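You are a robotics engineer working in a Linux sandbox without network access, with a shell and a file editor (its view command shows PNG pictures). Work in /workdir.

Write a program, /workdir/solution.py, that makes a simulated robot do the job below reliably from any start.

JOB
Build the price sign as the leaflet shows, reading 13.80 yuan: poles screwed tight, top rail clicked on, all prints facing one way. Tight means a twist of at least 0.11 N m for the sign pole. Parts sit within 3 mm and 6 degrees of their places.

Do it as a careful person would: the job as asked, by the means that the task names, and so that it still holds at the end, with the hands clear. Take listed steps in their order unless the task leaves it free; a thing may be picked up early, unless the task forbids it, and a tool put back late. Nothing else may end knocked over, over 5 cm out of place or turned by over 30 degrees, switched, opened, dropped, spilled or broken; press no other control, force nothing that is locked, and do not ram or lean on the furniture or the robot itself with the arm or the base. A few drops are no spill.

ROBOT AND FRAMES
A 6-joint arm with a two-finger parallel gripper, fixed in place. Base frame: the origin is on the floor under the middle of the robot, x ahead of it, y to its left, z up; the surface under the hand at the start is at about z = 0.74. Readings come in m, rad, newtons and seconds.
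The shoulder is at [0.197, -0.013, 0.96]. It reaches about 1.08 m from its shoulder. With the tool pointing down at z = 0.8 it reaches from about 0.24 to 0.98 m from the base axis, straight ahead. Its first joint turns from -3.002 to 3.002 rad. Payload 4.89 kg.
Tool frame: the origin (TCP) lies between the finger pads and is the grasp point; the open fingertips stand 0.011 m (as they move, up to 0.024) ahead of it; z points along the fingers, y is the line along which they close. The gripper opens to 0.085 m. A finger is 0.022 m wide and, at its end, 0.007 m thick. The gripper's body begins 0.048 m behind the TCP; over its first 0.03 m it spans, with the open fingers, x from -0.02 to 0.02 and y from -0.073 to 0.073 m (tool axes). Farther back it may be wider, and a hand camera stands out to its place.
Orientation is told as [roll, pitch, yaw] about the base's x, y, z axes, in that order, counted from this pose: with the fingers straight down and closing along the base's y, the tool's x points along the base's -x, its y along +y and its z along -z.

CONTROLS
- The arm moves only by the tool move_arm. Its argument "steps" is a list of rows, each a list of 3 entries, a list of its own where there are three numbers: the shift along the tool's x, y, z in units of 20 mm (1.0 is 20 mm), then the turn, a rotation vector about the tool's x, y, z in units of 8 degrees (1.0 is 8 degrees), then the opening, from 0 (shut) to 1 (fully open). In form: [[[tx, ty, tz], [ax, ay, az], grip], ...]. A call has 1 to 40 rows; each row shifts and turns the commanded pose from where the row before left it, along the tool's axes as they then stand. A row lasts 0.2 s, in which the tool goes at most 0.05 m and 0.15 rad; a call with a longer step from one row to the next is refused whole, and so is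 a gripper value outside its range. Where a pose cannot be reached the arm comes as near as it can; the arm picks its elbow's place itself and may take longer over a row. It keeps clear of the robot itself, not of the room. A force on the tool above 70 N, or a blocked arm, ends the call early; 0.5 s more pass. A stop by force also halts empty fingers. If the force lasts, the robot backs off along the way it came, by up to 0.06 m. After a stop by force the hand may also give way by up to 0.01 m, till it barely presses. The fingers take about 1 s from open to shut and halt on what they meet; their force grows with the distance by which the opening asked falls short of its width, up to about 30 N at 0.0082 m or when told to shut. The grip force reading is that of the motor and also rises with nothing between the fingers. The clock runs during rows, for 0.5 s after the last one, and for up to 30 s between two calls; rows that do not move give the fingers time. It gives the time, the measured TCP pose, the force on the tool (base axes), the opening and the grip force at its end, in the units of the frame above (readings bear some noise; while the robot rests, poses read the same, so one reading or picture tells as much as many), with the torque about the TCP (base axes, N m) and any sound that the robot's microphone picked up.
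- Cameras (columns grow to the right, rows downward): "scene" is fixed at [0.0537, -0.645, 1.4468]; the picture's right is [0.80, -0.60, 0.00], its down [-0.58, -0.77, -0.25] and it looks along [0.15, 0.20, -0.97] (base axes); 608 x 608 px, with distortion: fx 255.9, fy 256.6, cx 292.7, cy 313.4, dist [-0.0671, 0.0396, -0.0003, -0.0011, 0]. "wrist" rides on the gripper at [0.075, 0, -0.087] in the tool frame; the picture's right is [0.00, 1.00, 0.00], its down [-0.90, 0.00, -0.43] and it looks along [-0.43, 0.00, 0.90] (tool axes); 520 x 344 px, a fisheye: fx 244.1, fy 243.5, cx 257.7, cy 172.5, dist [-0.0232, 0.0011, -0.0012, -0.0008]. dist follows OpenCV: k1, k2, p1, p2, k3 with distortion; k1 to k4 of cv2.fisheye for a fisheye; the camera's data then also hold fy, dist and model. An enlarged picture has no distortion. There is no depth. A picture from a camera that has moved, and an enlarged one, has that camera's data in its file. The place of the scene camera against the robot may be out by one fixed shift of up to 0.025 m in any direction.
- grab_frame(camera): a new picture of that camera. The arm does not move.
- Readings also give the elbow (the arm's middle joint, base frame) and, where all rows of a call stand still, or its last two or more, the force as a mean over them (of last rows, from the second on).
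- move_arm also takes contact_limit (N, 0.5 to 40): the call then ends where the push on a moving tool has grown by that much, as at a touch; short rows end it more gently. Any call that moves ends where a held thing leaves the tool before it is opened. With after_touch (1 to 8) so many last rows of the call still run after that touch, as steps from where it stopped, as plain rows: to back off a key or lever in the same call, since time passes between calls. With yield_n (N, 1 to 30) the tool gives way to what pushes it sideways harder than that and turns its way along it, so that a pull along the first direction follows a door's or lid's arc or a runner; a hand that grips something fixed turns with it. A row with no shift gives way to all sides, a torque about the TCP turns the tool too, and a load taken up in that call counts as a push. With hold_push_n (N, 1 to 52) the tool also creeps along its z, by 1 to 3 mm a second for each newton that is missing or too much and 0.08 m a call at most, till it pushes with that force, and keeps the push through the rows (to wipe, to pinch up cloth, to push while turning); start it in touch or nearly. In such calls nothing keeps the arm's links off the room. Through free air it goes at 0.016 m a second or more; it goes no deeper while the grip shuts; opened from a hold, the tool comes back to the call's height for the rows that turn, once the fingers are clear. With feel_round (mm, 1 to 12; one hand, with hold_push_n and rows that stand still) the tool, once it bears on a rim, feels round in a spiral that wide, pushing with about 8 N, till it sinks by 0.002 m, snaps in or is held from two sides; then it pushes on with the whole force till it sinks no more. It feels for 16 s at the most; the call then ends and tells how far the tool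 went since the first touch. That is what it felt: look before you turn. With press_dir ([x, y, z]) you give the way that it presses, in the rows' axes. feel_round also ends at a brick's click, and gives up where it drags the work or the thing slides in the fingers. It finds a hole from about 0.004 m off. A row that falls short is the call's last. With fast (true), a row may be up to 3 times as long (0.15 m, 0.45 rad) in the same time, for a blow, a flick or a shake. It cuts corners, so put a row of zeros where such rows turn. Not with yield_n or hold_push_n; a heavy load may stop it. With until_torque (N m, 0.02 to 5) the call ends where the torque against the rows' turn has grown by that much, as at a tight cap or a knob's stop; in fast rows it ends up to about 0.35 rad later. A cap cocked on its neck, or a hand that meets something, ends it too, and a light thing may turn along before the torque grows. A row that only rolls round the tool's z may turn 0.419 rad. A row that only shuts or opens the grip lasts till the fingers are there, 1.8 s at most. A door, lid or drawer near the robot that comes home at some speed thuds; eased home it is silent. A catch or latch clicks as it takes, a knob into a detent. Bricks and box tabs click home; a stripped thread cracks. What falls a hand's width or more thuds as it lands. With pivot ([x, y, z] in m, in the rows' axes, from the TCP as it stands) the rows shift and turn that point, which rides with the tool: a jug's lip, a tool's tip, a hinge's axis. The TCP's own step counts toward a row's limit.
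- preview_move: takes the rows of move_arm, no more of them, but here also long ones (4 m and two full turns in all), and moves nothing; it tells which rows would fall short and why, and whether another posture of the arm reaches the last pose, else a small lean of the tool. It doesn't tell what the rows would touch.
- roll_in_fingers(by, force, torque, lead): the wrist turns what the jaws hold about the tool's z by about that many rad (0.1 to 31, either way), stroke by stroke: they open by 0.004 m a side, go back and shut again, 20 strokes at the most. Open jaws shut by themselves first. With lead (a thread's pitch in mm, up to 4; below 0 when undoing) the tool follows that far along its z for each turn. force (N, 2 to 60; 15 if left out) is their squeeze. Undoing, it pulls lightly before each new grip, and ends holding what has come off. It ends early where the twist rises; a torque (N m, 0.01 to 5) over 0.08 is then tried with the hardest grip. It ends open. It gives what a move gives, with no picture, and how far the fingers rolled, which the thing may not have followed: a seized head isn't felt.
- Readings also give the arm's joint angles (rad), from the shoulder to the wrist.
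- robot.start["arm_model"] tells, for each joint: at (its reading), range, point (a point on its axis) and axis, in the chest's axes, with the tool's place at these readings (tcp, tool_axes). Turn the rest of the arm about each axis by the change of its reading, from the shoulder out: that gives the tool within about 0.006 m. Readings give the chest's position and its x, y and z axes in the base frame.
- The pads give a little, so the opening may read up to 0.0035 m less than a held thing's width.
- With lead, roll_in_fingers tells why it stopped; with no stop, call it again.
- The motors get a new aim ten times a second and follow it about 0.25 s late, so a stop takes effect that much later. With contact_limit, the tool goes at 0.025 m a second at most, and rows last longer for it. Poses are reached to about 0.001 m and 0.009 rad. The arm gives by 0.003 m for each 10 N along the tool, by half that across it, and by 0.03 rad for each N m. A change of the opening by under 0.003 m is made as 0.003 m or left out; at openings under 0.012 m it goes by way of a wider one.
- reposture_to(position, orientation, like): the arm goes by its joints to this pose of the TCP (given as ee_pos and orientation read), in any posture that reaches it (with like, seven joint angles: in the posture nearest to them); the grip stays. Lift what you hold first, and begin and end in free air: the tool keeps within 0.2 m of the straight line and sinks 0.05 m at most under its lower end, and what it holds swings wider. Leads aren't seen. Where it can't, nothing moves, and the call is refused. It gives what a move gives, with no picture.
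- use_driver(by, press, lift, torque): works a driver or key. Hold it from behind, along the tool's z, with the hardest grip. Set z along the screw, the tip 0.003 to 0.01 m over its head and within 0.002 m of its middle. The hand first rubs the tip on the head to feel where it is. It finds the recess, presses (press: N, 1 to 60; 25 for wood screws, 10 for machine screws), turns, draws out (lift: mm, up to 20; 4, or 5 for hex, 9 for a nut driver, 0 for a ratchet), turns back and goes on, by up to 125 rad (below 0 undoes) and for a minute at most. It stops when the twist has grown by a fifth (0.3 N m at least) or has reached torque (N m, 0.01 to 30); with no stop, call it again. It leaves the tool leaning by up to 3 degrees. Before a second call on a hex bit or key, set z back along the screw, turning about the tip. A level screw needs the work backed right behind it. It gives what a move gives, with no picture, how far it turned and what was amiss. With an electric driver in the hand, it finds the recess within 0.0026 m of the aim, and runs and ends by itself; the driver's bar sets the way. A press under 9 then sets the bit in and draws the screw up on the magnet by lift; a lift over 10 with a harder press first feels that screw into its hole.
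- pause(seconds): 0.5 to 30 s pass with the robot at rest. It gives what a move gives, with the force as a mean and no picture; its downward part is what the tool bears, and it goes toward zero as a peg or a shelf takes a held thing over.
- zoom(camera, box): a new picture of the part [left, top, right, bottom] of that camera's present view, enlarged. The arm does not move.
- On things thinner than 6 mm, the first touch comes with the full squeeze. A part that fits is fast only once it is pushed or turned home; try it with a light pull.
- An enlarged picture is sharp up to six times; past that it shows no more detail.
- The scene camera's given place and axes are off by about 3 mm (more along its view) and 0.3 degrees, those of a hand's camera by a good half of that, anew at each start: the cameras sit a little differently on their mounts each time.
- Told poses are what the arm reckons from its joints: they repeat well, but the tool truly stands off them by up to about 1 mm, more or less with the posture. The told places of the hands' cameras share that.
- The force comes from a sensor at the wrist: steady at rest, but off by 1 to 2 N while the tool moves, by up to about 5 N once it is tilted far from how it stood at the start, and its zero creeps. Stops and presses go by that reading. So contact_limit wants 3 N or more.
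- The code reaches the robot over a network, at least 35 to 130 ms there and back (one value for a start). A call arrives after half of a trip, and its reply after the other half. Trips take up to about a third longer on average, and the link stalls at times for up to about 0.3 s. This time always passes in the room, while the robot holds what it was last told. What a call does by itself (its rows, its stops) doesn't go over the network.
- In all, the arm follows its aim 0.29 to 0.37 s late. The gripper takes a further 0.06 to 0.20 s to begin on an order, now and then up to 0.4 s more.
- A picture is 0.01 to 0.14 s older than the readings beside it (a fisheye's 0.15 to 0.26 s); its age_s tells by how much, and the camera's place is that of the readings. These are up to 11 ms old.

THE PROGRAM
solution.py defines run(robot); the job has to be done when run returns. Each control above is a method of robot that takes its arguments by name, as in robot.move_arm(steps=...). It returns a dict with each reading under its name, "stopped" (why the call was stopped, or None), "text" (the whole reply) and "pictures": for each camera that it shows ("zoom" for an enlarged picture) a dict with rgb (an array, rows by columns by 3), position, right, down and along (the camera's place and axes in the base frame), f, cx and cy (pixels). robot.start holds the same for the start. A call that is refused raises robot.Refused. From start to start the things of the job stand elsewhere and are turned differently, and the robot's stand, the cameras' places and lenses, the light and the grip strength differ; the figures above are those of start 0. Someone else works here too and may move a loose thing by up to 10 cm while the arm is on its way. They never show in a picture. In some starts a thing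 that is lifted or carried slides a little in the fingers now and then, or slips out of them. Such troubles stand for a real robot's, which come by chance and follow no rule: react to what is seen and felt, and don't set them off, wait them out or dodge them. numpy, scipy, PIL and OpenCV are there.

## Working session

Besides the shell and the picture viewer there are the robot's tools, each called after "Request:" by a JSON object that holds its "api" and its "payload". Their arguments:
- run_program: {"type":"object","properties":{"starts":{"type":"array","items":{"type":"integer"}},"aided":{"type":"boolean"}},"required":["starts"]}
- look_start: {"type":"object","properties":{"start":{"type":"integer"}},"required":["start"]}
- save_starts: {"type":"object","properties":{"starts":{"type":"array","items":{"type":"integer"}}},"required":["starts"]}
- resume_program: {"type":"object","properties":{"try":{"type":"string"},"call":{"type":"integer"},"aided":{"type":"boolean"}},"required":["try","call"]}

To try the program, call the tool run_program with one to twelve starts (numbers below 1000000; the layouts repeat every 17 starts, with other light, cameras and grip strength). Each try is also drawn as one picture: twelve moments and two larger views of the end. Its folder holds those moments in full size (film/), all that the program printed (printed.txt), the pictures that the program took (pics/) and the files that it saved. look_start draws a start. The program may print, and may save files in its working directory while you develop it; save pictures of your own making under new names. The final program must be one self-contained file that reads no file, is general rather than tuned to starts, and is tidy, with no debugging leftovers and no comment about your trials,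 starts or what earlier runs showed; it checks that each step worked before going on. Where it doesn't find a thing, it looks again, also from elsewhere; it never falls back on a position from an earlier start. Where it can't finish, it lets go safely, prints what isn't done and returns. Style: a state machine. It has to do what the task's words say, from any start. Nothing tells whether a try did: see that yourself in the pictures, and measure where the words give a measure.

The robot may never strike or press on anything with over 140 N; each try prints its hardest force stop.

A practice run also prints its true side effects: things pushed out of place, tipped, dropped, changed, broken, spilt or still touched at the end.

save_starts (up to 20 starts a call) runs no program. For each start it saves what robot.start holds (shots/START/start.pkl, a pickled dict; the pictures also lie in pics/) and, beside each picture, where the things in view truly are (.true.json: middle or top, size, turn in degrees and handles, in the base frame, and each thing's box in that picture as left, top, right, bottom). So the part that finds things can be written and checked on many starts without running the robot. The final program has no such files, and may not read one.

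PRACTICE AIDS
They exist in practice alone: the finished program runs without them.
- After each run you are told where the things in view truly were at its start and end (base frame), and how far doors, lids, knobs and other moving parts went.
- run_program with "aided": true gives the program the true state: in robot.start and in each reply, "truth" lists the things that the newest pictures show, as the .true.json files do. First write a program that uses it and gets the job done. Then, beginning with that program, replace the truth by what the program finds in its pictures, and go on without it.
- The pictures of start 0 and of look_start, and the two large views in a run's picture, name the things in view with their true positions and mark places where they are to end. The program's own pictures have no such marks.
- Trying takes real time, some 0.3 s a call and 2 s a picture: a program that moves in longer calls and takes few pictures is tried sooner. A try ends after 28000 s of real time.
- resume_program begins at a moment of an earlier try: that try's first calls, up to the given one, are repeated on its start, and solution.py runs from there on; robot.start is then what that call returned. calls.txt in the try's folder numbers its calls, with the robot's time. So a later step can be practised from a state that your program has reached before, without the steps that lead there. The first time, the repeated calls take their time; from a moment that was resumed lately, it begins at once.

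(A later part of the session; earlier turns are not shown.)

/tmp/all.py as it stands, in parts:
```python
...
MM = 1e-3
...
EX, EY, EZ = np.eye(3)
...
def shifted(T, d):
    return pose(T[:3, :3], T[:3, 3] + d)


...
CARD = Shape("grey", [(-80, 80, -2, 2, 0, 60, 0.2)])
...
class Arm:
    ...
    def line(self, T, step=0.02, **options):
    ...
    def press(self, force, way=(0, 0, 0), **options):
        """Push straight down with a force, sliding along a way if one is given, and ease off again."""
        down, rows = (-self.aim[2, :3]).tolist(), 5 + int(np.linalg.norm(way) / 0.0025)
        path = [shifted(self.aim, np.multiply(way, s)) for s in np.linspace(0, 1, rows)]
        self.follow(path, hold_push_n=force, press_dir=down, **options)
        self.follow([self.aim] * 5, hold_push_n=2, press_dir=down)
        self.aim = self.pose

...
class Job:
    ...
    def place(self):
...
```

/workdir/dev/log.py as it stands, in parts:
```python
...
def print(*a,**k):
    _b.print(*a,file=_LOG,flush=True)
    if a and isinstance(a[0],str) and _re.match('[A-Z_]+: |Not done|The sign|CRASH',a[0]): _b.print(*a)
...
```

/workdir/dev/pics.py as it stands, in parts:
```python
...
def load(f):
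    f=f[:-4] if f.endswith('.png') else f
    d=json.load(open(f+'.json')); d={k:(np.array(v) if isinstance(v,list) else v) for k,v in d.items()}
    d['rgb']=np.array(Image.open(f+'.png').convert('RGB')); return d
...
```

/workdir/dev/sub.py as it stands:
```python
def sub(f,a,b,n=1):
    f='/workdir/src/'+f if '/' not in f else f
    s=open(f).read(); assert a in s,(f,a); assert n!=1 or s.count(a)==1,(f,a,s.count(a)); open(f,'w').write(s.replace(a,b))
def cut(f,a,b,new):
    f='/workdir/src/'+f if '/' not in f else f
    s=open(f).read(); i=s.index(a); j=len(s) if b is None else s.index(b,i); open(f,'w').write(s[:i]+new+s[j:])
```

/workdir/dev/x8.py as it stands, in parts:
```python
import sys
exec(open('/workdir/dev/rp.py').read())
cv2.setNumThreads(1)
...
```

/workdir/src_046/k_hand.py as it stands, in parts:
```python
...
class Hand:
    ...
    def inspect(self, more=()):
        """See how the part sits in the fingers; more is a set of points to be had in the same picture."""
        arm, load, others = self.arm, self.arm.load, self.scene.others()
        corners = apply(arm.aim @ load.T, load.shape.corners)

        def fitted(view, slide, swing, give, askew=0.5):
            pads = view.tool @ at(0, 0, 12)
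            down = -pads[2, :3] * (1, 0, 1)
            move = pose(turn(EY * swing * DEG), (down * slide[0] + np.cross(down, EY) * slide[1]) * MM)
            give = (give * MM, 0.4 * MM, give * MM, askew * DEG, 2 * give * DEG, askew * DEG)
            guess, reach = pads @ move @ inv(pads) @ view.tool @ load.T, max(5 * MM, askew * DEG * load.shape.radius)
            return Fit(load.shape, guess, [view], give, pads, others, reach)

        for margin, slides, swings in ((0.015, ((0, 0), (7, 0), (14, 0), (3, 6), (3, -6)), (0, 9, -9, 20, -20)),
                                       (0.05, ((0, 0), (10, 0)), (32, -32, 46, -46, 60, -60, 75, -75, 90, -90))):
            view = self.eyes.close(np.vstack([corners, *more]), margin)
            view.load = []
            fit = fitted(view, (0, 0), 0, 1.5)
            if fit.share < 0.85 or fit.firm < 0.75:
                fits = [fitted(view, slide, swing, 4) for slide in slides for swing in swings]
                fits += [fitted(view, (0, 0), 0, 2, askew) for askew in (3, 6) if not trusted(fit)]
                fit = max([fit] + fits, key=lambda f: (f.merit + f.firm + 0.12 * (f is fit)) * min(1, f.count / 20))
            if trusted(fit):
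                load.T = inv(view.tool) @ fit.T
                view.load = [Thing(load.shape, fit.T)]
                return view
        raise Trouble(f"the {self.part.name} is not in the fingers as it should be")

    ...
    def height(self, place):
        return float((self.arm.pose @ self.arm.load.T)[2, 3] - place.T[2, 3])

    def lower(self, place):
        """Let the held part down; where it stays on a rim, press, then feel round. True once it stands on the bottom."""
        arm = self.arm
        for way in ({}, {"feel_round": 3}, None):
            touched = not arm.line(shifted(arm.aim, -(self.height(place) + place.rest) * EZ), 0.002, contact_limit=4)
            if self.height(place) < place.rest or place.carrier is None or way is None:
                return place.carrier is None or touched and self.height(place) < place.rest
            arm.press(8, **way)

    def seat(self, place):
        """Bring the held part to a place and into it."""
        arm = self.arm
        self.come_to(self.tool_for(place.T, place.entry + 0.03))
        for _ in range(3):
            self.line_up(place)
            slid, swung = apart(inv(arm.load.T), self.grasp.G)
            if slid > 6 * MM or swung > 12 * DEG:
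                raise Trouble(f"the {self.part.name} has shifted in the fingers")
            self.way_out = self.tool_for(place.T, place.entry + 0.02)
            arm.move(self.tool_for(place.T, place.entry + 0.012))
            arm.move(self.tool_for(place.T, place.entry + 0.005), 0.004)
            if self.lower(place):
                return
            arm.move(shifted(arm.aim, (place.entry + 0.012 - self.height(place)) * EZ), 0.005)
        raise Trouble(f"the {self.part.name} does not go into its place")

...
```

```bash
cd /workdir && cat > dev/x9.py <<'EOF'
import pickle,numpy as np,collections
R=pickle.load(open('/tmp/i1.pkl','rb'))+pickle.load(open('/tmp/i2.pkl','rb'))
print(len(R),collections.Counter((r['shape'],len(r['c'])>1) for r in R))
M=[r for r in R if len(r['c'])>1 and r['c'][0]['err']]
def pick(r,k=0,first=0.12,mv=0):
    top=max(max(c['ov'][0] for c in r['c']),1)
    return max(r['c'],key=lambda c:(c['merit']+c['firm']+first*(c is r['c'][0])+(k*c['ov'][0]/top if r['shape'] not in('POLE','CARD') else 0)-mv*c['move'][0])*min(1,c['count']/20))
bad=lambda c:c['err'][0]>3.5 or c['err'][1]>4
for k,first,mv in [(0,.12,0),(1,.12,0),(2,.12,0),(3,.12,0),(5,.12,0),(2,.25,0),(0,.25,0),(0,.4,0),(2,.4,0)]:
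    print(k,first,mv,sum(bad(pick(r,k,first,mv)) for r in M),'of',len(M), sum(not pick(r,k,first,mv)['ok'] for r in M))
f=lambda c:'sh%.2f m%.2f f%.2f n%d ov%d/%d e%.1f/%.0f'%(c['share'],c['merit'],c['firm'],c['count'],*c['ov'],*c['err'])
for r in M:
    a,b=pick(r),pick(r,2)
    if bad(a) or bad(b):
        best=min(r['c'],key=lambda c:c['err'][0]+c['err'][1])
        print(r['run'],r['nf'],r['shape'],'|',f(r['c'][0]),'|',f(a),'|',f(b) if b is not a else '=','|',f(best))
EOF
python dev/x9.py
```

```text
640 Counter({('TILE', False): 216, ('RAIL', False): 92, ('POLE', False): 88, ('CARD', False): 55, ('FRAME', False): 46, ('RAIL', True): 43, ('STAR', False): 35, ('POLE', True): 24, ('STAR', True): 20, ('FRAME', True): 19, ('TILE', True): 2})
0 0.12 0 34 of 108 1
1 0.12 0 29 of 108 2
2 0.12 0 26 of 108 2
3 0.12 0 27 of 108 2
5 0.12 0 30 of 108 2
2 0.25 0 25 of 108 2
0 0.25 0 26 of 108 1
0 0.4 0 28 of 108 2
2 0.4 0 27 of 108 2
045_start79 68 TILE | sh0.95 m1.45 f0.56 n70 ov7691/10416 e1.8/0 | sh1.00 m1.50 f1.00 n68 ov8152/10884 e1.1/10 | = | sh0.89 m0.89 f0.17 n66 ov7618/10191 e0.9/0
046_start83 102 STAR | sh0.18 m0.47 f0.26 n12 ov1069/3375 e25.7/8 | sh0.52 m0.76 f0.31 n43 ov733/2247 e24.3/15 | sh0.28 m0.53 f0.32 n19 ov1403/3354 e25.7/6 | sh0.21 m0.32 f0.08 n16 ov795/2637 e12.9/1
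046_start83 109 STAR | sh0.51 m0.79 f0.43 n42 ov2664/5947 e19.1/29 | sh0.63 m0.88 f0.62 n44 ov2821/6470 e21.9/22 | sh0.46 m0.91 f0.56 n38 ov3279/4884 e7.3/24 | sh0.20 m0.40 f0.25 n19 ov3536/5483 e7.8/11
046_start83 114 STAR | sh0.30 m0.60 f0.23 n21 ov280/1556 e23.8/23 | sh0.80 m1.19 f0.45 n66 ov876/1810 e6.9/4 | = | sh0.80 m1.19 f0.45 n66 ov876/1810 e6.9/4
046_start86 85 RAIL | sh0.67 m1.06 f0.67 n97 ov9742/13129 e1.0/1 | sh0.89 m1.20 f0.71 n177 ov8852/10767 e11.7/0 | sh0.67 m1.06 f0.67 n97 ov9742/13129 e1.0/1 | sh0.70 m1.09 f0.68 n101 ov9781/13021 e0.8/0
046_start86 91 RAIL | sh0.86 m1.18 f0.70 n119 ov9443/11385 e11.7/1 | sh0.86 m1.18 f0.70 n119 ov9443/11385 e11.7/1 | sh0.73 m1.12 f0.70 n104 ov10530/13840 e0.6/0 | sh0.73 m1.12 f0.70 n104 ov10530/13840 e0.6/0
046_start87 72 RAIL | sh0.86 m1.31 f0.37 n89 ov21763/26984 e4.4/0 | sh0.92 m1.37 f0.76 n98 ov21123/25627 e7.5/0 | = | sh0.86 m1.31 f0.37 n89 ov21763/26984 e4.4/0
046_start87 75 RAIL | sh0.89 m1.39 f0.71 n91 ov18891/25112 e6.8/0 | sh0.89 m1.39 f0.71 n91 ov18891/25112 e6.8/0 | = | sh0.82 m1.32 f0.29 n91 ov19843/26101 e3.9/0
046_start87 78 RAIL | sh0.88 m1.38 f0.69 n87 ov19019/25287 e6.8/0 | sh0.88 m1.38 f0.69 n87 ov19019/25287 e6.8/0 | = | sh0.83 m1.33 f0.29 n91 ov20161/26399 e3.8/0
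046_start87 83 RAIL | sh0.88 m1.38 f0.69 n87 ov19203/25413 e6.8/0 | sh0.88 m1.38 f0.69 n87 ov19203/25413 e6.8/0 | sh0.92 m1.42 f0.76 n97 ov19599/25855 e5.1/0 | sh0.81 m1.31 f0.29 n91 ov20226/26428 e3.4/0
046_start89 90 RAIL | sh0.79 m1.17 f0.49 n116 ov47791/53634 e1.9/0 | sh0.67 m1.10 f0.70 n114 ov41136/45386 e6.2/0 | sh0.79 m1.17 f0.49 n116 ov47791/53634 e1.9/0 | sh0.79 m1.17 f0.52 n116 ov47792/53647 e1.9/0
046_start89 104 RAIL | sh0.68 m1.08 f0.68 n100 ov10204/13765 e0.9/0 | sh0.90 m1.19 f0.70 n183 ov9153/11297 e12.9/2 | sh0.68 m1.08 f0.68 n100 ov10204/13765 e0.9/0 | sh0.65 m1.06 f0.66 n95 ov10182/13841 e0.9/0
046_start89 107 RAIL | sh0.84 m1.14 f0.67 n119 ov9764/11898 e12.7/2 | sh0.84 m1.14 f0.67 n119 ov9764/11898 e12.7/2 | sh0.84 m1.17 f0.67 n122 ov10326/12291 e5.2/15 | sh0.01 m0.28 f0.19 n2 ov3302/10986 e14.3/0
046_start89 112 RAIL | sh0.84 m1.15 f0.68 n119 ov9956/12152 e12.3/2 | sh0.87 m1.25 f0.76 n177 ov9920/12089 e12.5/1 | = | sh0.00 m0.33 f0.24 n0 ov6437/12016 e11.0/0
046_start91 81 RAIL | sh0.65 m1.06 f0.68 n98 ov7940/12642 e1.4/0 | sh0.86 m1.20 f0.74 n176 ov7386/10129 e15.7/4 | sh0.65 m1.06 f0.68 n98 ov7940/12642 e1.4/0 | sh0.59 m1.00 f0.59 n89 ov7768/12989 e0.7/0
046_start91 84 RAIL | sh0.82 m1.04 f0.63 n169 ov8019/11025 e15.4/1 | sh0.82 m1.04 f0.63 n169 ov8019/11025 e15.4/1 | sh0.80 m1.12 f0.66 n165 ov8288/11526 e11.3/3 | sh0.18 m0.43 f0.27 n36 ov6670/11281 e12.2/1
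040_start62 29 FRAME | sh0.79 m1.24 f0.70 n115 ov14158/17737 e1.8/0 | sh0.81 m1.26 f0.83 n105 ov13814/16507 e3.6/1 | sh0.79 m1.24 f0.70 n115 ov14158/17737 e1.8/0 | sh0.79 m1.24 f0.70 n115 ov14158/17737 e1.8/0
040_start62 80 RAIL | sh0.87 m1.37 f0.37 n88 ov23688/26854 e5.1/1 | sh0.94 m1.44 f0.74 n96 ov23116/26049 e9.9/0 | = | sh0.87 m1.37 f0.37 n88 ov23688/26854 e5.1/1
040_start62 83 RAIL | sh0.94 m1.44 f0.69 n89 ov23060/26109 e10.0/0 | sh0.94 m1.44 f0.69 n89 ov23060/26109 e10.0/0 | = | sh0.87 m1.35 f0.37 n89 ov23769/26889 e5.6/0
040_start62 86 RAIL | sh0.93 m1.43 f0.69 n91 ov22998/25969 e10.5/0 | sh0.93 m1.43 f0.69 n91 ov22998/25969 e10.5/0 | = | sh0.87 m1.37 f0.36 n89 ov23831/26864 e5.8/0
040_start62 91 RAIL | sh0.93 m1.43 f0.70 n91 ov22991/25918 e10.6/0 | sh0.93 m1.43 f0.70 n91 ov22991/25918 e10.6/0 | = | sh0.87 m1.37 f0.36 n88 ov23890/26936 e5.7/0
040_start64 114 STAR | sh0.71 m0.94 f0.52 n46 ov1139/2461 e8.7/0 | sh0.95 m1.29 f0.62 n76 ov1237/2090 e3.9/10 | = | sh0.79 m1.13 f0.50 n56 ov1195/2314 e3.2/2
040_start64 118 STAR | sh0.85 m1.22 f0.65 n69 ov2738/4621 e3.6/10 | sh0.91 m1.31 f0.70 n71 ov2677/4050 e9.1/21 | sh0.85 m1.22 f0.65 n69 ov2738/4621 e3.6/10 | sh0.69 m0.97 f0.30 n51 ov2349/5399 e8.3/0
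040_start64 123 STAR | sh0.89 m1.26 f0.74 n76 ov2255/3186 e8.7/22 | sh0.89 m1.26 f0.74 n76 ov2255/3186 e8.7/22 | = | sh0.56 m0.88 f0.36 n48 ov2188/4391 e11.7/4
040_start64 129 STAR | sh0.85 m1.02 f0.49 n79 ov2300/3274 e8.9/19 | sh0.86 m1.09 f0.71 n83 ov2381/3452 e6.7/13 | = | sh0.60 m0.80 f0.32 n61 ov2077/4153 e12.0/3
040_start64 136 STAR | sh0.93 m1.08 f0.72 n89 ov1581/2719 e6.8/12 | sh0.93 m1.19 f0.74 n88 ov1585/2781 e5.9/8 | sh0.93 m1.19 f0.74 n88 ov1586/2775 e5.9/8 | sh0.89 m1.03 f0.29 n75 ov1323/2388 e4.7/4
040_start65 127 RAIL | sh0.65 m1.02 f0.68 n101 ov9743/12475 e1.4/1 | sh0.91 m1.30 f0.81 n135 ov9778/11808 e2.3/17 | = | sh0.64 m1.02 f0.66 n100 ov9740/12473 e1.3/1
040_start65 133 RAIL | sh0.18 m0.44 f0.30 n41 ov6534/12899 e3.1/11 | sh0.92 m1.29 f0.71 n135 ov10050/12043 e1.5/14 | = | sh0.15 m0.38 f0.28 n36 ov5777/13927 e3.5/0
040_start66 115 RAIL | sh0.70 m1.08 f0.67 n104 ov9870/13210 e1.5/1 | sh0.89 m1.21 f0.71 n183 ov8926/10773 e13.5/1 | sh0.70 m1.08 f0.67 n104 ov9870/13210 e1.5/1 | sh0.70 m1.08 f0.67 n104 ov9870/13210 e1.5/1
040_start66 118 RAIL | sh0.83 m1.13 f0.67 n121 ov9655/11559 e13.5/1 | sh0.83 m1.13 f0.67 n121 ov9655/11559 e13.5/1 | sh0.86 m1.16 f0.66 n126 ov10199/11778 e6.1/14 | sh0.83 m1.14 f0.64 n121 ov9667/11572 e13.2/1
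040_start66 123 RAIL | sh0.86 m1.15 f0.67 n124 ov9522/11311 e13.7/2 | sh0.86 m1.15 f0.67 n124 ov9522/11311 e13.7/2 | sh0.77 m1.16 f0.73 n114 ov10697/13921 e1.7/0 | sh0.77 m1.16 f0.73 n114 ov10697/13921 e1.7/0
044_start69 82 RAIL | sh0.77 m1.26 f0.89 n96 ov20188/24316 e1.1/1 | sh0.95 m1.45 f0.95 n124 ov20264/24162 e4.0/1 | = | sh0.77 m1.26 f0.89 n96 ov20188/24316 e1.1/1
044_start70 78 RAIL | sh0.89 m1.39 f0.52 n90 ov22453/25616 e4.6/0 | sh0.89 m1.39 f0.52 n90 ov22453/25616 e4.6/0 | = | sh0.89 m1.39 f0.52 n90 ov22453/25616 e4.6/0
044_start74 76 RAIL | sh0.84 m1.34 f0.92 n97 ov21621/25157 e1.5/1 | sh0.98 m1.44 f0.96 n130 ov21699/25086 e3.9/1 | = | sh0.84 m1.34 f0.93 n97 ov21644/25081 e1.4/1
```

```bash
cd /workdir && cat >> dev/x9.py <<'EOF'
print('----')
for r in M:
    a,b,c=pick(r),pick(r,0,0.25),pick(r,2,0.25)
    if a is not b or abs(c['err'][0]-b['err'][0])>1: print(r['run'],r['nf'],r['shape'],'|',f(a),'|',f(b),'|',f(c) if c is not b else '=')
print('single bad')
for r in R:
    if len(r['c'])==1 and r['c'][0]['err'] and bad(r['c'][0]): c=r['c'][0]; print(r['run'],r['nf'],r['shape'],'sh%.2f f%.2f n%d e%.1f/%.0f'%(c['share'],c['firm'],c['count'],*c['err']),end='; ')
EOF
python dev/x9.py | sed -n '/----/,$p'
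```

```text
----
045_start78 23 POLE | sh0.92 m1.40 f0.91 n61 ov22895/35049 e1.3/1 | sh0.82 m1.29 f0.88 n55 ov22718/35296 e1.5/1 | =
045_start81 25 FRAME | sh0.94 m1.37 f0.89 n99 ov13285/15555 e2.3/1 | sh0.91 m1.32 f0.75 n72 ov13335/15739 e2.2/1 | =
046_start83 22 POLE | sh0.83 m1.33 f0.86 n59 ov-1097/10377 e1.8/2 | sh0.78 m1.24 f0.78 n56 ov-1075/10459 e0.6/1 | =
046_start83 78 RAIL | sh0.96 m1.45 f0.93 n125 ov21291/26210 e3.4/1 | sh0.78 m1.27 f0.90 n106 ov21197/26410 e1.1/1 | =
046_start83 102 STAR | sh0.52 m0.76 f0.31 n43 ov733/2247 e24.3/15 | sh0.52 m0.76 f0.31 n43 ov733/2247 e24.3/15 | sh0.28 m0.53 f0.32 n19 ov1403/3354 e25.7/6
046_start83 109 STAR | sh0.63 m0.88 f0.62 n44 ov2821/6470 e21.9/22 | sh0.63 m0.88 f0.62 n44 ov2821/6470 e21.9/22 | sh0.46 m0.91 f0.56 n38 ov3279/4884 e7.3/24
046_start86 24 POLE | sh0.93 m1.39 f0.95 n65 ov-1718/10383 e0.3/0 | sh0.83 m1.29 f0.88 n58 ov-1716/10402 e0.5/1 | =
046_start86 85 RAIL | sh0.89 m1.20 f0.71 n177 ov8852/10767 e11.7/0 | sh0.67 m1.06 f0.67 n97 ov9742/13129 e1.0/1 | =
046_start89 90 RAIL | sh0.67 m1.10 f0.70 n114 ov41136/45386 e6.2/0 | sh0.79 m1.17 f0.49 n116 ov47791/53634 e1.9/0 | =
046_start89 104 RAIL | sh0.90 m1.19 f0.70 n183 ov9153/11297 e12.9/2 | sh0.68 m1.08 f0.68 n100 ov10204/13765 e0.9/0 | =
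046_start89 112 RAIL | sh0.87 m1.25 f0.76 n177 ov9920/12089 e12.5/1 | sh0.84 m1.15 f0.68 n119 ov9956/12152 e12.3/2 | =
046_start90 11 POLE | sh0.90 m1.40 f0.92 n64 ov0/10111 e2.0/1 | sh0.77 m1.27 f0.83 n55 ov-12/10258 e1.1/0 | =
046_start91 81 RAIL | sh0.86 m1.20 f0.74 n176 ov7386/10129 e15.7/4 | sh0.65 m1.06 f0.68 n98 ov7940/12642 e1.4/0 | =
046_start91 92 RAIL | sh0.80 m1.22 f0.77 n121 ov8122/12479 e1.2/1 | sh0.73 m1.15 f0.72 n110 ov8114/12655 e1.0/1 | =
040_start62 29 FRAME | sh0.81 m1.26 f0.83 n105 ov13814/16507 e3.6/1 | sh0.79 m1.24 f0.70 n115 ov14158/17737 e1.8/0 | =
040_start62 97 RAIL | sh0.86 m1.31 f0.85 n126 ov9574/12654 e1.7/0 | sh0.79 m1.24 f0.80 n115 ov9514/12813 e1.4/0 | =
040_start63 22 POLE | sh0.85 m1.31 f0.91 n61 ov1581/10194 e1.3/1 | sh0.77 m1.24 f0.80 n55 ov1566/10505 e2.4/1 | =
040_start64 118 STAR | sh0.91 m1.31 f0.70 n71 ov2677/4050 e9.1/21 | sh0.85 m1.22 f0.65 n69 ov2738/4621 e3.6/10 | =
040_start64 136 STAR | sh0.93 m1.19 f0.74 n88 ov1585/2781 e5.9/8 | sh0.93 m1.08 f0.72 n89 ov1581/2719 e6.8/12 | =
040_start65 32 FRAME | sh0.87 m1.28 f0.84 n100 ov11502/14027 e0.7/0 | sh0.77 m1.22 f0.72 n92 ov11664/15002 e1.0/1 | =
040_start66 22 POLE | sh0.87 m1.37 f0.93 n62 ov-1491/10021 e1.8/1 | sh0.82 m1.32 f0.82 n58 ov-1482/10090 e1.5/0 | =
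040_start66 115 RAIL | sh0.89 m1.21 f0.71 n183 ov8926/10773 e13.5/1 | sh0.70 m1.08 f0.67 n104 ov9870/13210 e1.5/1 | =
040_start66 123 RAIL | sh0.86 m1.15 f0.67 n124 ov9522/11311 e13.7/2 | sh0.86 m1.15 f0.67 n124 ov9522/11311 e13.7/2 | sh0.77 m1.16 f0.73 n114 ov10697/13921 e1.7/0
044_start69 82 RAIL | sh0.95 m1.45 f0.95 n124 ov20264/24162 e4.0/1 | sh0.77 m1.26 f0.89 n96 ov20188/24316 e1.1/1 | =
044_start74 76 RAIL | sh0.98 m1.44 f0.96 n130 ov21699/25086 e3.9/1 | sh0.84 m1.34 f0.92 n97 ov21621/25157 e1.5/1 | =
044_start75 83 TILE | sh0.94 m1.44 f0.99 n68 ov4489/6780 e1.0/1 | sh0.84 m1.34 f0.89 n59 ov4433/7053 e2.9/2 | =
044_start76 18 POLE | sh0.85 m1.31 f0.86 n60 ov-2502/9727 e1.9/3 | sh0.75 m1.22 f0.71 n52 ov-2469/9817 e1.0/0 | =
single bad
045_start79 72 TILE sh1.00 f0.96 n68 e1.5/10; 045_start82 108 RAIL sh1.00 f1.00 n87 e3.9/1; 045_start82 109 RAIL sh1.00 f1.00 n90 e4.6/1; 046_start83 118 STAR sh0.86 f0.79 n84 e6.2/1; 046_start85 75 CARD sh0.97 f0.97 n67 e4.1/0; 046_start86 88 RAIL sh0.91 f0.77 n182 e12.8/0; 046_start90 84 RAIL sh0.91 f0.87 n100 e3.7/1; 046_start94 91 CARD sh0.97 f0.98 n76 e4.6/0; 046_start94 93 CARD sh0.97 f0.98 n73 e3.8/1; 046_start94 95 CARD sh0.98 f0.98 n103 e5.1/0; 046_start94 97 CARD sh1.00 f1.00 n69 e3.6/1; 046_start94 100 CARD sh0.98 f0.99 n103 e3.7/1; 046_start94 102 CARD sh0.97 f0.98 n99 e4.7/1; 046_start94 104 CARD sh0.99 f0.99 n98 e4.3/1; 046_start94 106 CARD sh0.98 f1.00 n60 e4.0/0; 046_start94 109 CARD sh0.95 f0.98 n53 e9.0/1; 046_start94 111 CARD sh0.95 f0.92 n52 e7.8/0; 046_start94 113 CARD sh0.94 f0.98 n48 e6.6/1; 046_start94 115 CARD sh0.98 f0.99 n50 e5.7/1; 046_start94 118 CARD sh0.99 f1.00 n86 e5.2/0; 046_start94 120 CARD sh0.98 f0.99 n51 e4.1/1; 040_start62 19 POLE sh0.95 f0.89 n70 e3.6/1; 040_start64 127 STAR sh0.88 f0.78 n69 e9.5/22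; 040_start64 133 STAR sh0.94 f0.78 n90 e6.1/13; 040_start65 130 RAIL sh0.89 f0.82 n132 e2.3/17; 040_start66 135 CARD sh1.00 f1.00 n68 e4.8/1; 040_start66 156 CARD sh1.00 f1.00 n66 e4.1/0; 044_start120 15 POLE sh0.95 f0.96 n79 e4.1/0; 044_start69 85 RAIL sh0.91 f0.88 n117 e4.5/0; 044_start69 88 RAIL sh0.88 f0.83 n246 e2.5/4; 044_start72 88 RAIL sh0.93 f0.91 n133 e4.2/0; 044_start72 105 CARD sh0.99 f0.99 n73 e4.3/0; 044_start72 107 CARD sh0.96 f0.98 n69 e3.7/0; 044_start73 80 RAIL sh0.87 f0.79 n248 e1.7/4; 044_start77 40 TILE sh0.99 f0.93 n93 e4.4/1; 
```

```bash
cd /workdir && python - <<'EOF'
import sys; sys.path.insert(0,'/workdir/dev')
from sub import *
sub('k_hand.py','0.12 * (f is fit)','0.25 * (f is fit)')
cut('k_hand.py','    def lower(self, place):','    def seat(','''    def lower(self, place):
        """Let the held part down; where it stays on a rim, press, then feel round. True once it stands on the bottom.

        The card is seen edge on in the fingers, so its height is less sure than that of the other parts.
        """
        arm = self.arm
        for way in ({}, {"feel_round": 3}, None):
            touched = not arm.line(shifted(arm.aim, -(self.height(place) + place.rest) * EZ), 0.002, contact_limit=4)
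            down = self.height(place) < place.rest + 2.5 * MM * (way is None and self.part.shape is CARD)
            if down or place.carrier is None or way is None:
                return place.carrier is None or touched and down
            arm.press(8, **way)

''')
EOF
dev/lg 046_start83 200 | grep -B12 -A14 -m1 "no longer where"; dev/lg 046_start83 200 | awk '/Done: put in the name/{f=1} f' | grep -v "^ \[" | head -70
```

```text
 plan starburst rough=False w=4 open=[22, 22] goal=True carrier=frame z=[ 0.5 0. -0.9] p=[-12.2 0. 73.1]
== take call 579 t 1269
 fit 101 approach STAR OK 0.88 0.91 59 [0.4 0.1 0.3] [ 0.1 -0.2 0. ] ERR [0.5 0.5 1.6] tilt 0/0
 [586] mv{7, cl7} [0.8529, 0.5108, 0.8254]; F[1.3, 0.1, -0.5]; gap 0.0219
== place call 588 t 1284
 fit 102 inspect STAR BAD 0.18 0.26 12 [-2. -0.9 0.1] [-0.4 1.9 -0.1] ERR! [-3. 6.3 24.7] tilt 2/10
 fit 103 inspect STAR BAD 0.18 0.26 12 [-2. -0.9 0.1] [-0.4 1.9 -0.1] ERR! [-3. 6.3 24.7] tilt 2/10
 fit 104 inspect STAR BAD 0.52 0.31 43 [ 5.6 -1.9 1.2] [-0.9 -4.2 -0. ] ERR! [14.8 5.6 18.4] tilt 25/10
 fit 105 inspect STAR BAD 0.26 0.19 18 [-1.7 -1.1 0.3] [-0.6 1.6 -0.2] ERR! [-3.6 5.8 23.9] tilt 1/10
 fit 106 inspect STAR BAD 0.26 0.19 18 [-1.7 -1.1 0.3] [-0.6 1.6 -0.2] ERR! [-3.6 5.8 23.9] tilt 1/10
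 fit 107 inspect STAR OK 0.66 0.56 50 [-11.1 -2. -1.2] [-1.2 5.3 -0.1] ERR! [15.2 5.5 10.3] tilt 41/10
 fit 108 line_up CLOSED_FRAME BAD 0.18 0.31 15 [-0.5 -0.6 -0.1] [-0. 0.1 0. ] ERR! [-3.8 -3.8 -5.3] tilt 0/6
PLACE: the frame is no longer where it was
== recover call 594 t 1293
 fit 109 inspect STAR BAD 0.51 0.43 42 [-1.3 -0.1 0.3] [-0.2 1.4 -0.1] ERR! [14.1 5.2 11.8] tilt 40/11
 fit 110 inspect STAR BAD 0.51 0.43 42 [-1.3 -0.1 0.3] [-0.2 1.4 -0.1] ERR! [14.1 5.2 11.8] tilt 40/11
 fit 111 inspect STAR OK 0.63 0.62 44 [ 0.6 -0. 5.8] [-0.1 -0.8 -0.2] ERR! [ 8.6 5.1 19.5] tilt 33/11
 fit 112 settle STAND OK 0.98 0.89 211 [-0.2 -0.8 -0.2] [ 0.1 0.1 -0.1] ERR [-1. -1. -0.5] tilt 0/0
 fit 113 settle CLOSED_FRAME OK 0.89 0.86 390 [0.1 0.6 0.6] [-0.2 -0. -0.1] ERR [ 0. -0.7 0.1] tilt 0/0
== plan call 603 t 1316
 plan starburst rough=False w=4 open=[22] goal=True carrier=frame z=[-0. 0. -1.] p=[ 6.3 0.1 77.8]
== place call 603 t 1316
 fit 114 inspect STAR BAD 0.30 0.23 21 [ 0.8 -0.1 0. ] [-0.2 -0.2 -0.2] ERR! [ 7.6 -1.8 22.4] tilt 0/23
 fit 115 inspect STAR BAD 0.30 0.23 21 [ 0.8 -0.1 0. ] [-0.2 -0.2 -0.2] ERR! [ 7.6 -1.8 22.4] tilt 0/23
 fit 116 inspect STAR OK 0.80 0.45 66 [ 3.9 2.8 -4.2] [ 1.9 -1.4 0.6] ERR! [-0.9 -0. 6.8] tilt 19/23
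 fit 117 line_up CLOSED_FRAME OK 0.86 0.88 83 [0.6 0.1 0.1] [ 0.1 -0. -0.1] ERR [ 0.6 -0.6 0.2] tilt 0/0
PLACE: the starburst has shifted in the fingers
Done: put in the name card.
== find call 571 t 1258
 fit 99 settle CARD_HOLDER OK 0.74 0.77 328 [ 0.2 -0.1 0.2] [-0.1 0.1 0. ] 
 fit 100 settle STAR OK 0.92 0.89 197 [ 0. -0.2 1. ] [ 0. -0.1 -0. ] ERR [0.2 0.4 1.3] tilt 0/0
== plan call 579 t 1269
 plan starburst rough=False w=4 open=[22, 22] goal=True carrier=frame z=[ 0.5 0. -0.9] p=[-12.2 0. 73.1]
== take call 579 t 1269
 fit 101 approach STAR OK 0.88 0.91 59 [0.4 0.1 0.3] [ 0.1 -0.2 0. ] ERR [0.5 0.5 1.6] tilt 0/0
== place call 588 t 1284
 fit 102 inspect STAR BAD 0.18 0.26 12 [-2. -0.9 0.1] [-0.4 1.9 -0.1] ERR! [-3. 6.3 24.7] tilt 2/10
 fit 103 inspect STAR BAD 0.18 0.26 12 [-2. -0.9 0.1] [-0.4 1.9 -0.1] ERR! [-3. 6.3 24.7] tilt 2/10
 fit 104 inspect STAR BAD 0.52 0.31 43 [ 5.6 -1.9 1.2] [-0.9 -4.2 -0. ] ERR! [14.8 5.6 18.4] tilt 25/10
 fit 105 inspect STAR BAD 0.26 0.19 18 [-1.7 -1.1 0.3] [-0.6 1.6 -0.2] ERR! [-3.6 5.8 23.9] tilt 1/10
 fit 106 inspect STAR BAD 0.26 0.19 18 [-1.7 -1.1 0.3] [-0.6 1.6 -0.2] ERR! [-3.6 5.8 23.9] tilt 1/10
 fit 107 inspect STAR OK 0.66 0.56 50 [-11.1 -2. -1.2] [-1.2 5.3 -0.1] ERR! [15.2 5.5 10.3] tilt 41/10
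 fit 108 line_up CLOSED_FRAME BAD 0.18 0.31 15 [-0.5 -0.6 -0.1] [-0. 0.1 0. ] ERR! [-3.8 -3.8 -5.3] tilt 0/6
PLACE: the frame is no longer where it was
== recover call 594 t 1293
 fit 109 inspect STAR BAD 0.51 0.43 42 [-1.3 -0.1 0.3] [-0.2 1.4 -0.1] ERR! [14.1 5.2 11.8] tilt 40/11
 fit 110 inspect STAR BAD 0.51 0.43 42 [-1.3 -0.1 0.3] [-0.2 1.4 -0.1] ERR! [14.1 5.2 11.8] tilt 40/11
 fit 111 inspect STAR OK 0.63 0.62 44 [ 0.6 -0. 5.8] [-0.1 -0.8 -0.2] ERR! [ 8.6 5.1 19.5] tilt 33/11
 fit 112 settle STAND OK 0.98 0.89 211 [-0.2 -0.8 -0.2] [ 0.1 0.1 -0.1] ERR [-1. -1. -0.5] tilt 0/0
 fit 113 settle CLOSED_FRAME OK 0.89 0.86 390 [0.1 0.6 0.6] [-0.2 -0. -0.1] ERR [ 0. -0.7 0.1] tilt 0/0
== plan call 603 t 1316
 plan starburst rough=False w=4 open=[22] goal=True carrier=frame z=[-0. 0. -1.] p=[ 6.3 0.1 77.8]
== place call 603 t 1316
 fit 114 inspect STAR BAD 0.30 0.23 21 [ 0.8 -0.1 0. ] [-0.2 -0.2 -0.2] ERR! [ 7.6 -1.8 22.4] tilt 0/23
 fit 115 inspect STAR BAD 0.30 0.23 21 [ 0.8 -0.1 0. ] [-0.2 -0.2 -0.2] ERR! [ 7.6 -1.8 22.4] tilt 0/23
 fit 116 inspect STAR OK 0.80 0.45 66 [ 3.9 2.8 -4.2] [ 1.9 -1.4 0.6] ERR! [-0.9 -0. 6.8] tilt 19/23
 fit 117 line_up CLOSED_FRAME OK 0.86 0.88 83 [0.6 0.1 0.1] [ 0.1 -0. -0.1] ERR [ 0.6 -0.6 0.2] tilt 0/0
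PLACE: the starburst has shifted in the fingers
== recover call 609 t 1334
 fit 118 inspect STAR OK 0.86 0.79 84 [-3.8 0.3 -0.9] [ 0.3 3.2 -0. ] ERR! [-2.5 0.1 5.7] tilt 22/23
 fit 119 settle STAND OK 0.95 0.83 163 [ 0.1 0.1 -0.1] [0.1 0.1 0.2] ERR [-0.9 -0.9 -0.6] tilt 0/0
 fit 120 settle CLOSED_FRAME OK 0.97 0.90 500 [-0.7 -0.2 0.1] [-0.1 -0.1 -0.1] ERR [ 0.1 -0.8 0.2] tilt 0/0
== plan call 619 t 1356
 plan starburst rough=True w=4 open=[22] goal=False carrier=card holder z=[ 0.3 -0. -0.9] p=[-6. 0.3 95.5]
== place call 619 t 1356
 fit 121 inspect STAR OK 0.82 0.78 69 [ 0.4 -0. -0.7] [-0. 0.3 0.1] ERR! [-2.5 -0.1 5.3] tilt 1/2
 fit 122 inspect STAR OK 0.82 0.78 69 [ 0.4 -0. -0.7] [-0. 0.3 0.1] ERR! [-2.5 -0.1 5.3] tilt 1/2
 fit 123 inspect STAR OK 0.92 0.88 89 [-3.5 0.1 -1.3] [ 0.1 0.9 -0. ] ERR [ 0.2 -0.2 1.8] tilt 1/2
 fit 124 line_up CARD_HOLDER OK 1.00 0.94 152 [ 0.2 -0.2 0.1] [0.2 0. 0. ] 
 height 26.0 off [ 0.4 -0.1]
 height 1.5 off [ 0.6 -0.4]
== find call 629 t 1389
 guesses card holder [775 519 756] [775 519 756]
 fit 125 settle CARD_HOLDER OK 0.66 0.74 405 [-0.1 0.4 0.6] [-0.1 0.1 -0. ] 
 fit 126 settle STAR OK 0.88 0.85 195 [ 0. -0.5 -0.3] [-0.1 -0.3 0. ] ERR [0.3 0.1 1.9] tilt 0/0
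== plan call 637 t 1400
 plan starburst rough=False w=4 open=[22, 22] goal=True carrier=frame z=[ 0.5 0. -0.9] p=[-12.2 0. 73.1]
== take call 637 t 1400
 fit 127 approach STAR OK 0.87 0.90 58 [ 0.2 -0.2 -0. ] [ 0.1 -0.2 0.1] ERR [ 0.4 -0.1 1.9] tilt 0/0
== place call 646 t 1416
 fit 128 inspect STAR OK 0.91 0.86 62 [ 0.5 -0.4 0.6] [-0.2 -0.2 -0.1] ERR [1. 0.1 1.7] tilt 0/0
 fit 129 line_up CLOSED_FRAME OK 0.64 0.66 49 [ 0.3 0.4 -0. ] [-0.1 0.1 -0.1] ERR [ 0.4 -0.3 0.2] tilt 0/0
 height 25.4 off [ 0.2 -0.4]
 height 1.0 off [ 0.1 -0.3]
== check call 656 t 1435
 fit 130 settle CLOSED_FRAME OK 0.99 0.88 403 [-0.5 -0. -0.6] [ 0.2 -0.1 0.2] ERR [-0.1 -0.5 -0.4] tilt 0/0
 fit 131 settle STAR OK 0.90 0.91 234 [-0.1 0.3 0.6] [-0.3 0. 0.2] ERR [0.3 0.6 0.7] tilt 0/0
 error starburst 0.5 0.6 0.4°
Done: put in the starburst.
== review call 664 t 1449
 fit 132 settle STAND OK 0.99 0.97 189 [-0. 0.9 -0.6] [-0.1 -0.1 -0.1] ERR [-1. 0.1 -1.1] tilt 0/0
 fit 133 settle CLOSED_FRAME OK 0.97 0.87 472 [ 0.2 -1.3 0.6] [ 0.2 -0.2 -0.1] ERR [-0.2 -0.8 -0.4] tilt 0/0
 fit 134 settle STAR OK 0.93 0.91 257 [-0.1 -0. -0. ] [0.3 0.2 0.2] ERR [-0.1 -0.3 1.1] tilt 0/0
 fit 135 settle CARD OK 0.86 0.78 143 [0.2 0. 0.1] [0.2 0.1 0.1] ERR [ 0.1 -0.7 -0.9] tilt 0/0
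 read name 
 error frame 0.6 0.7 0.2°
 read Y 
```

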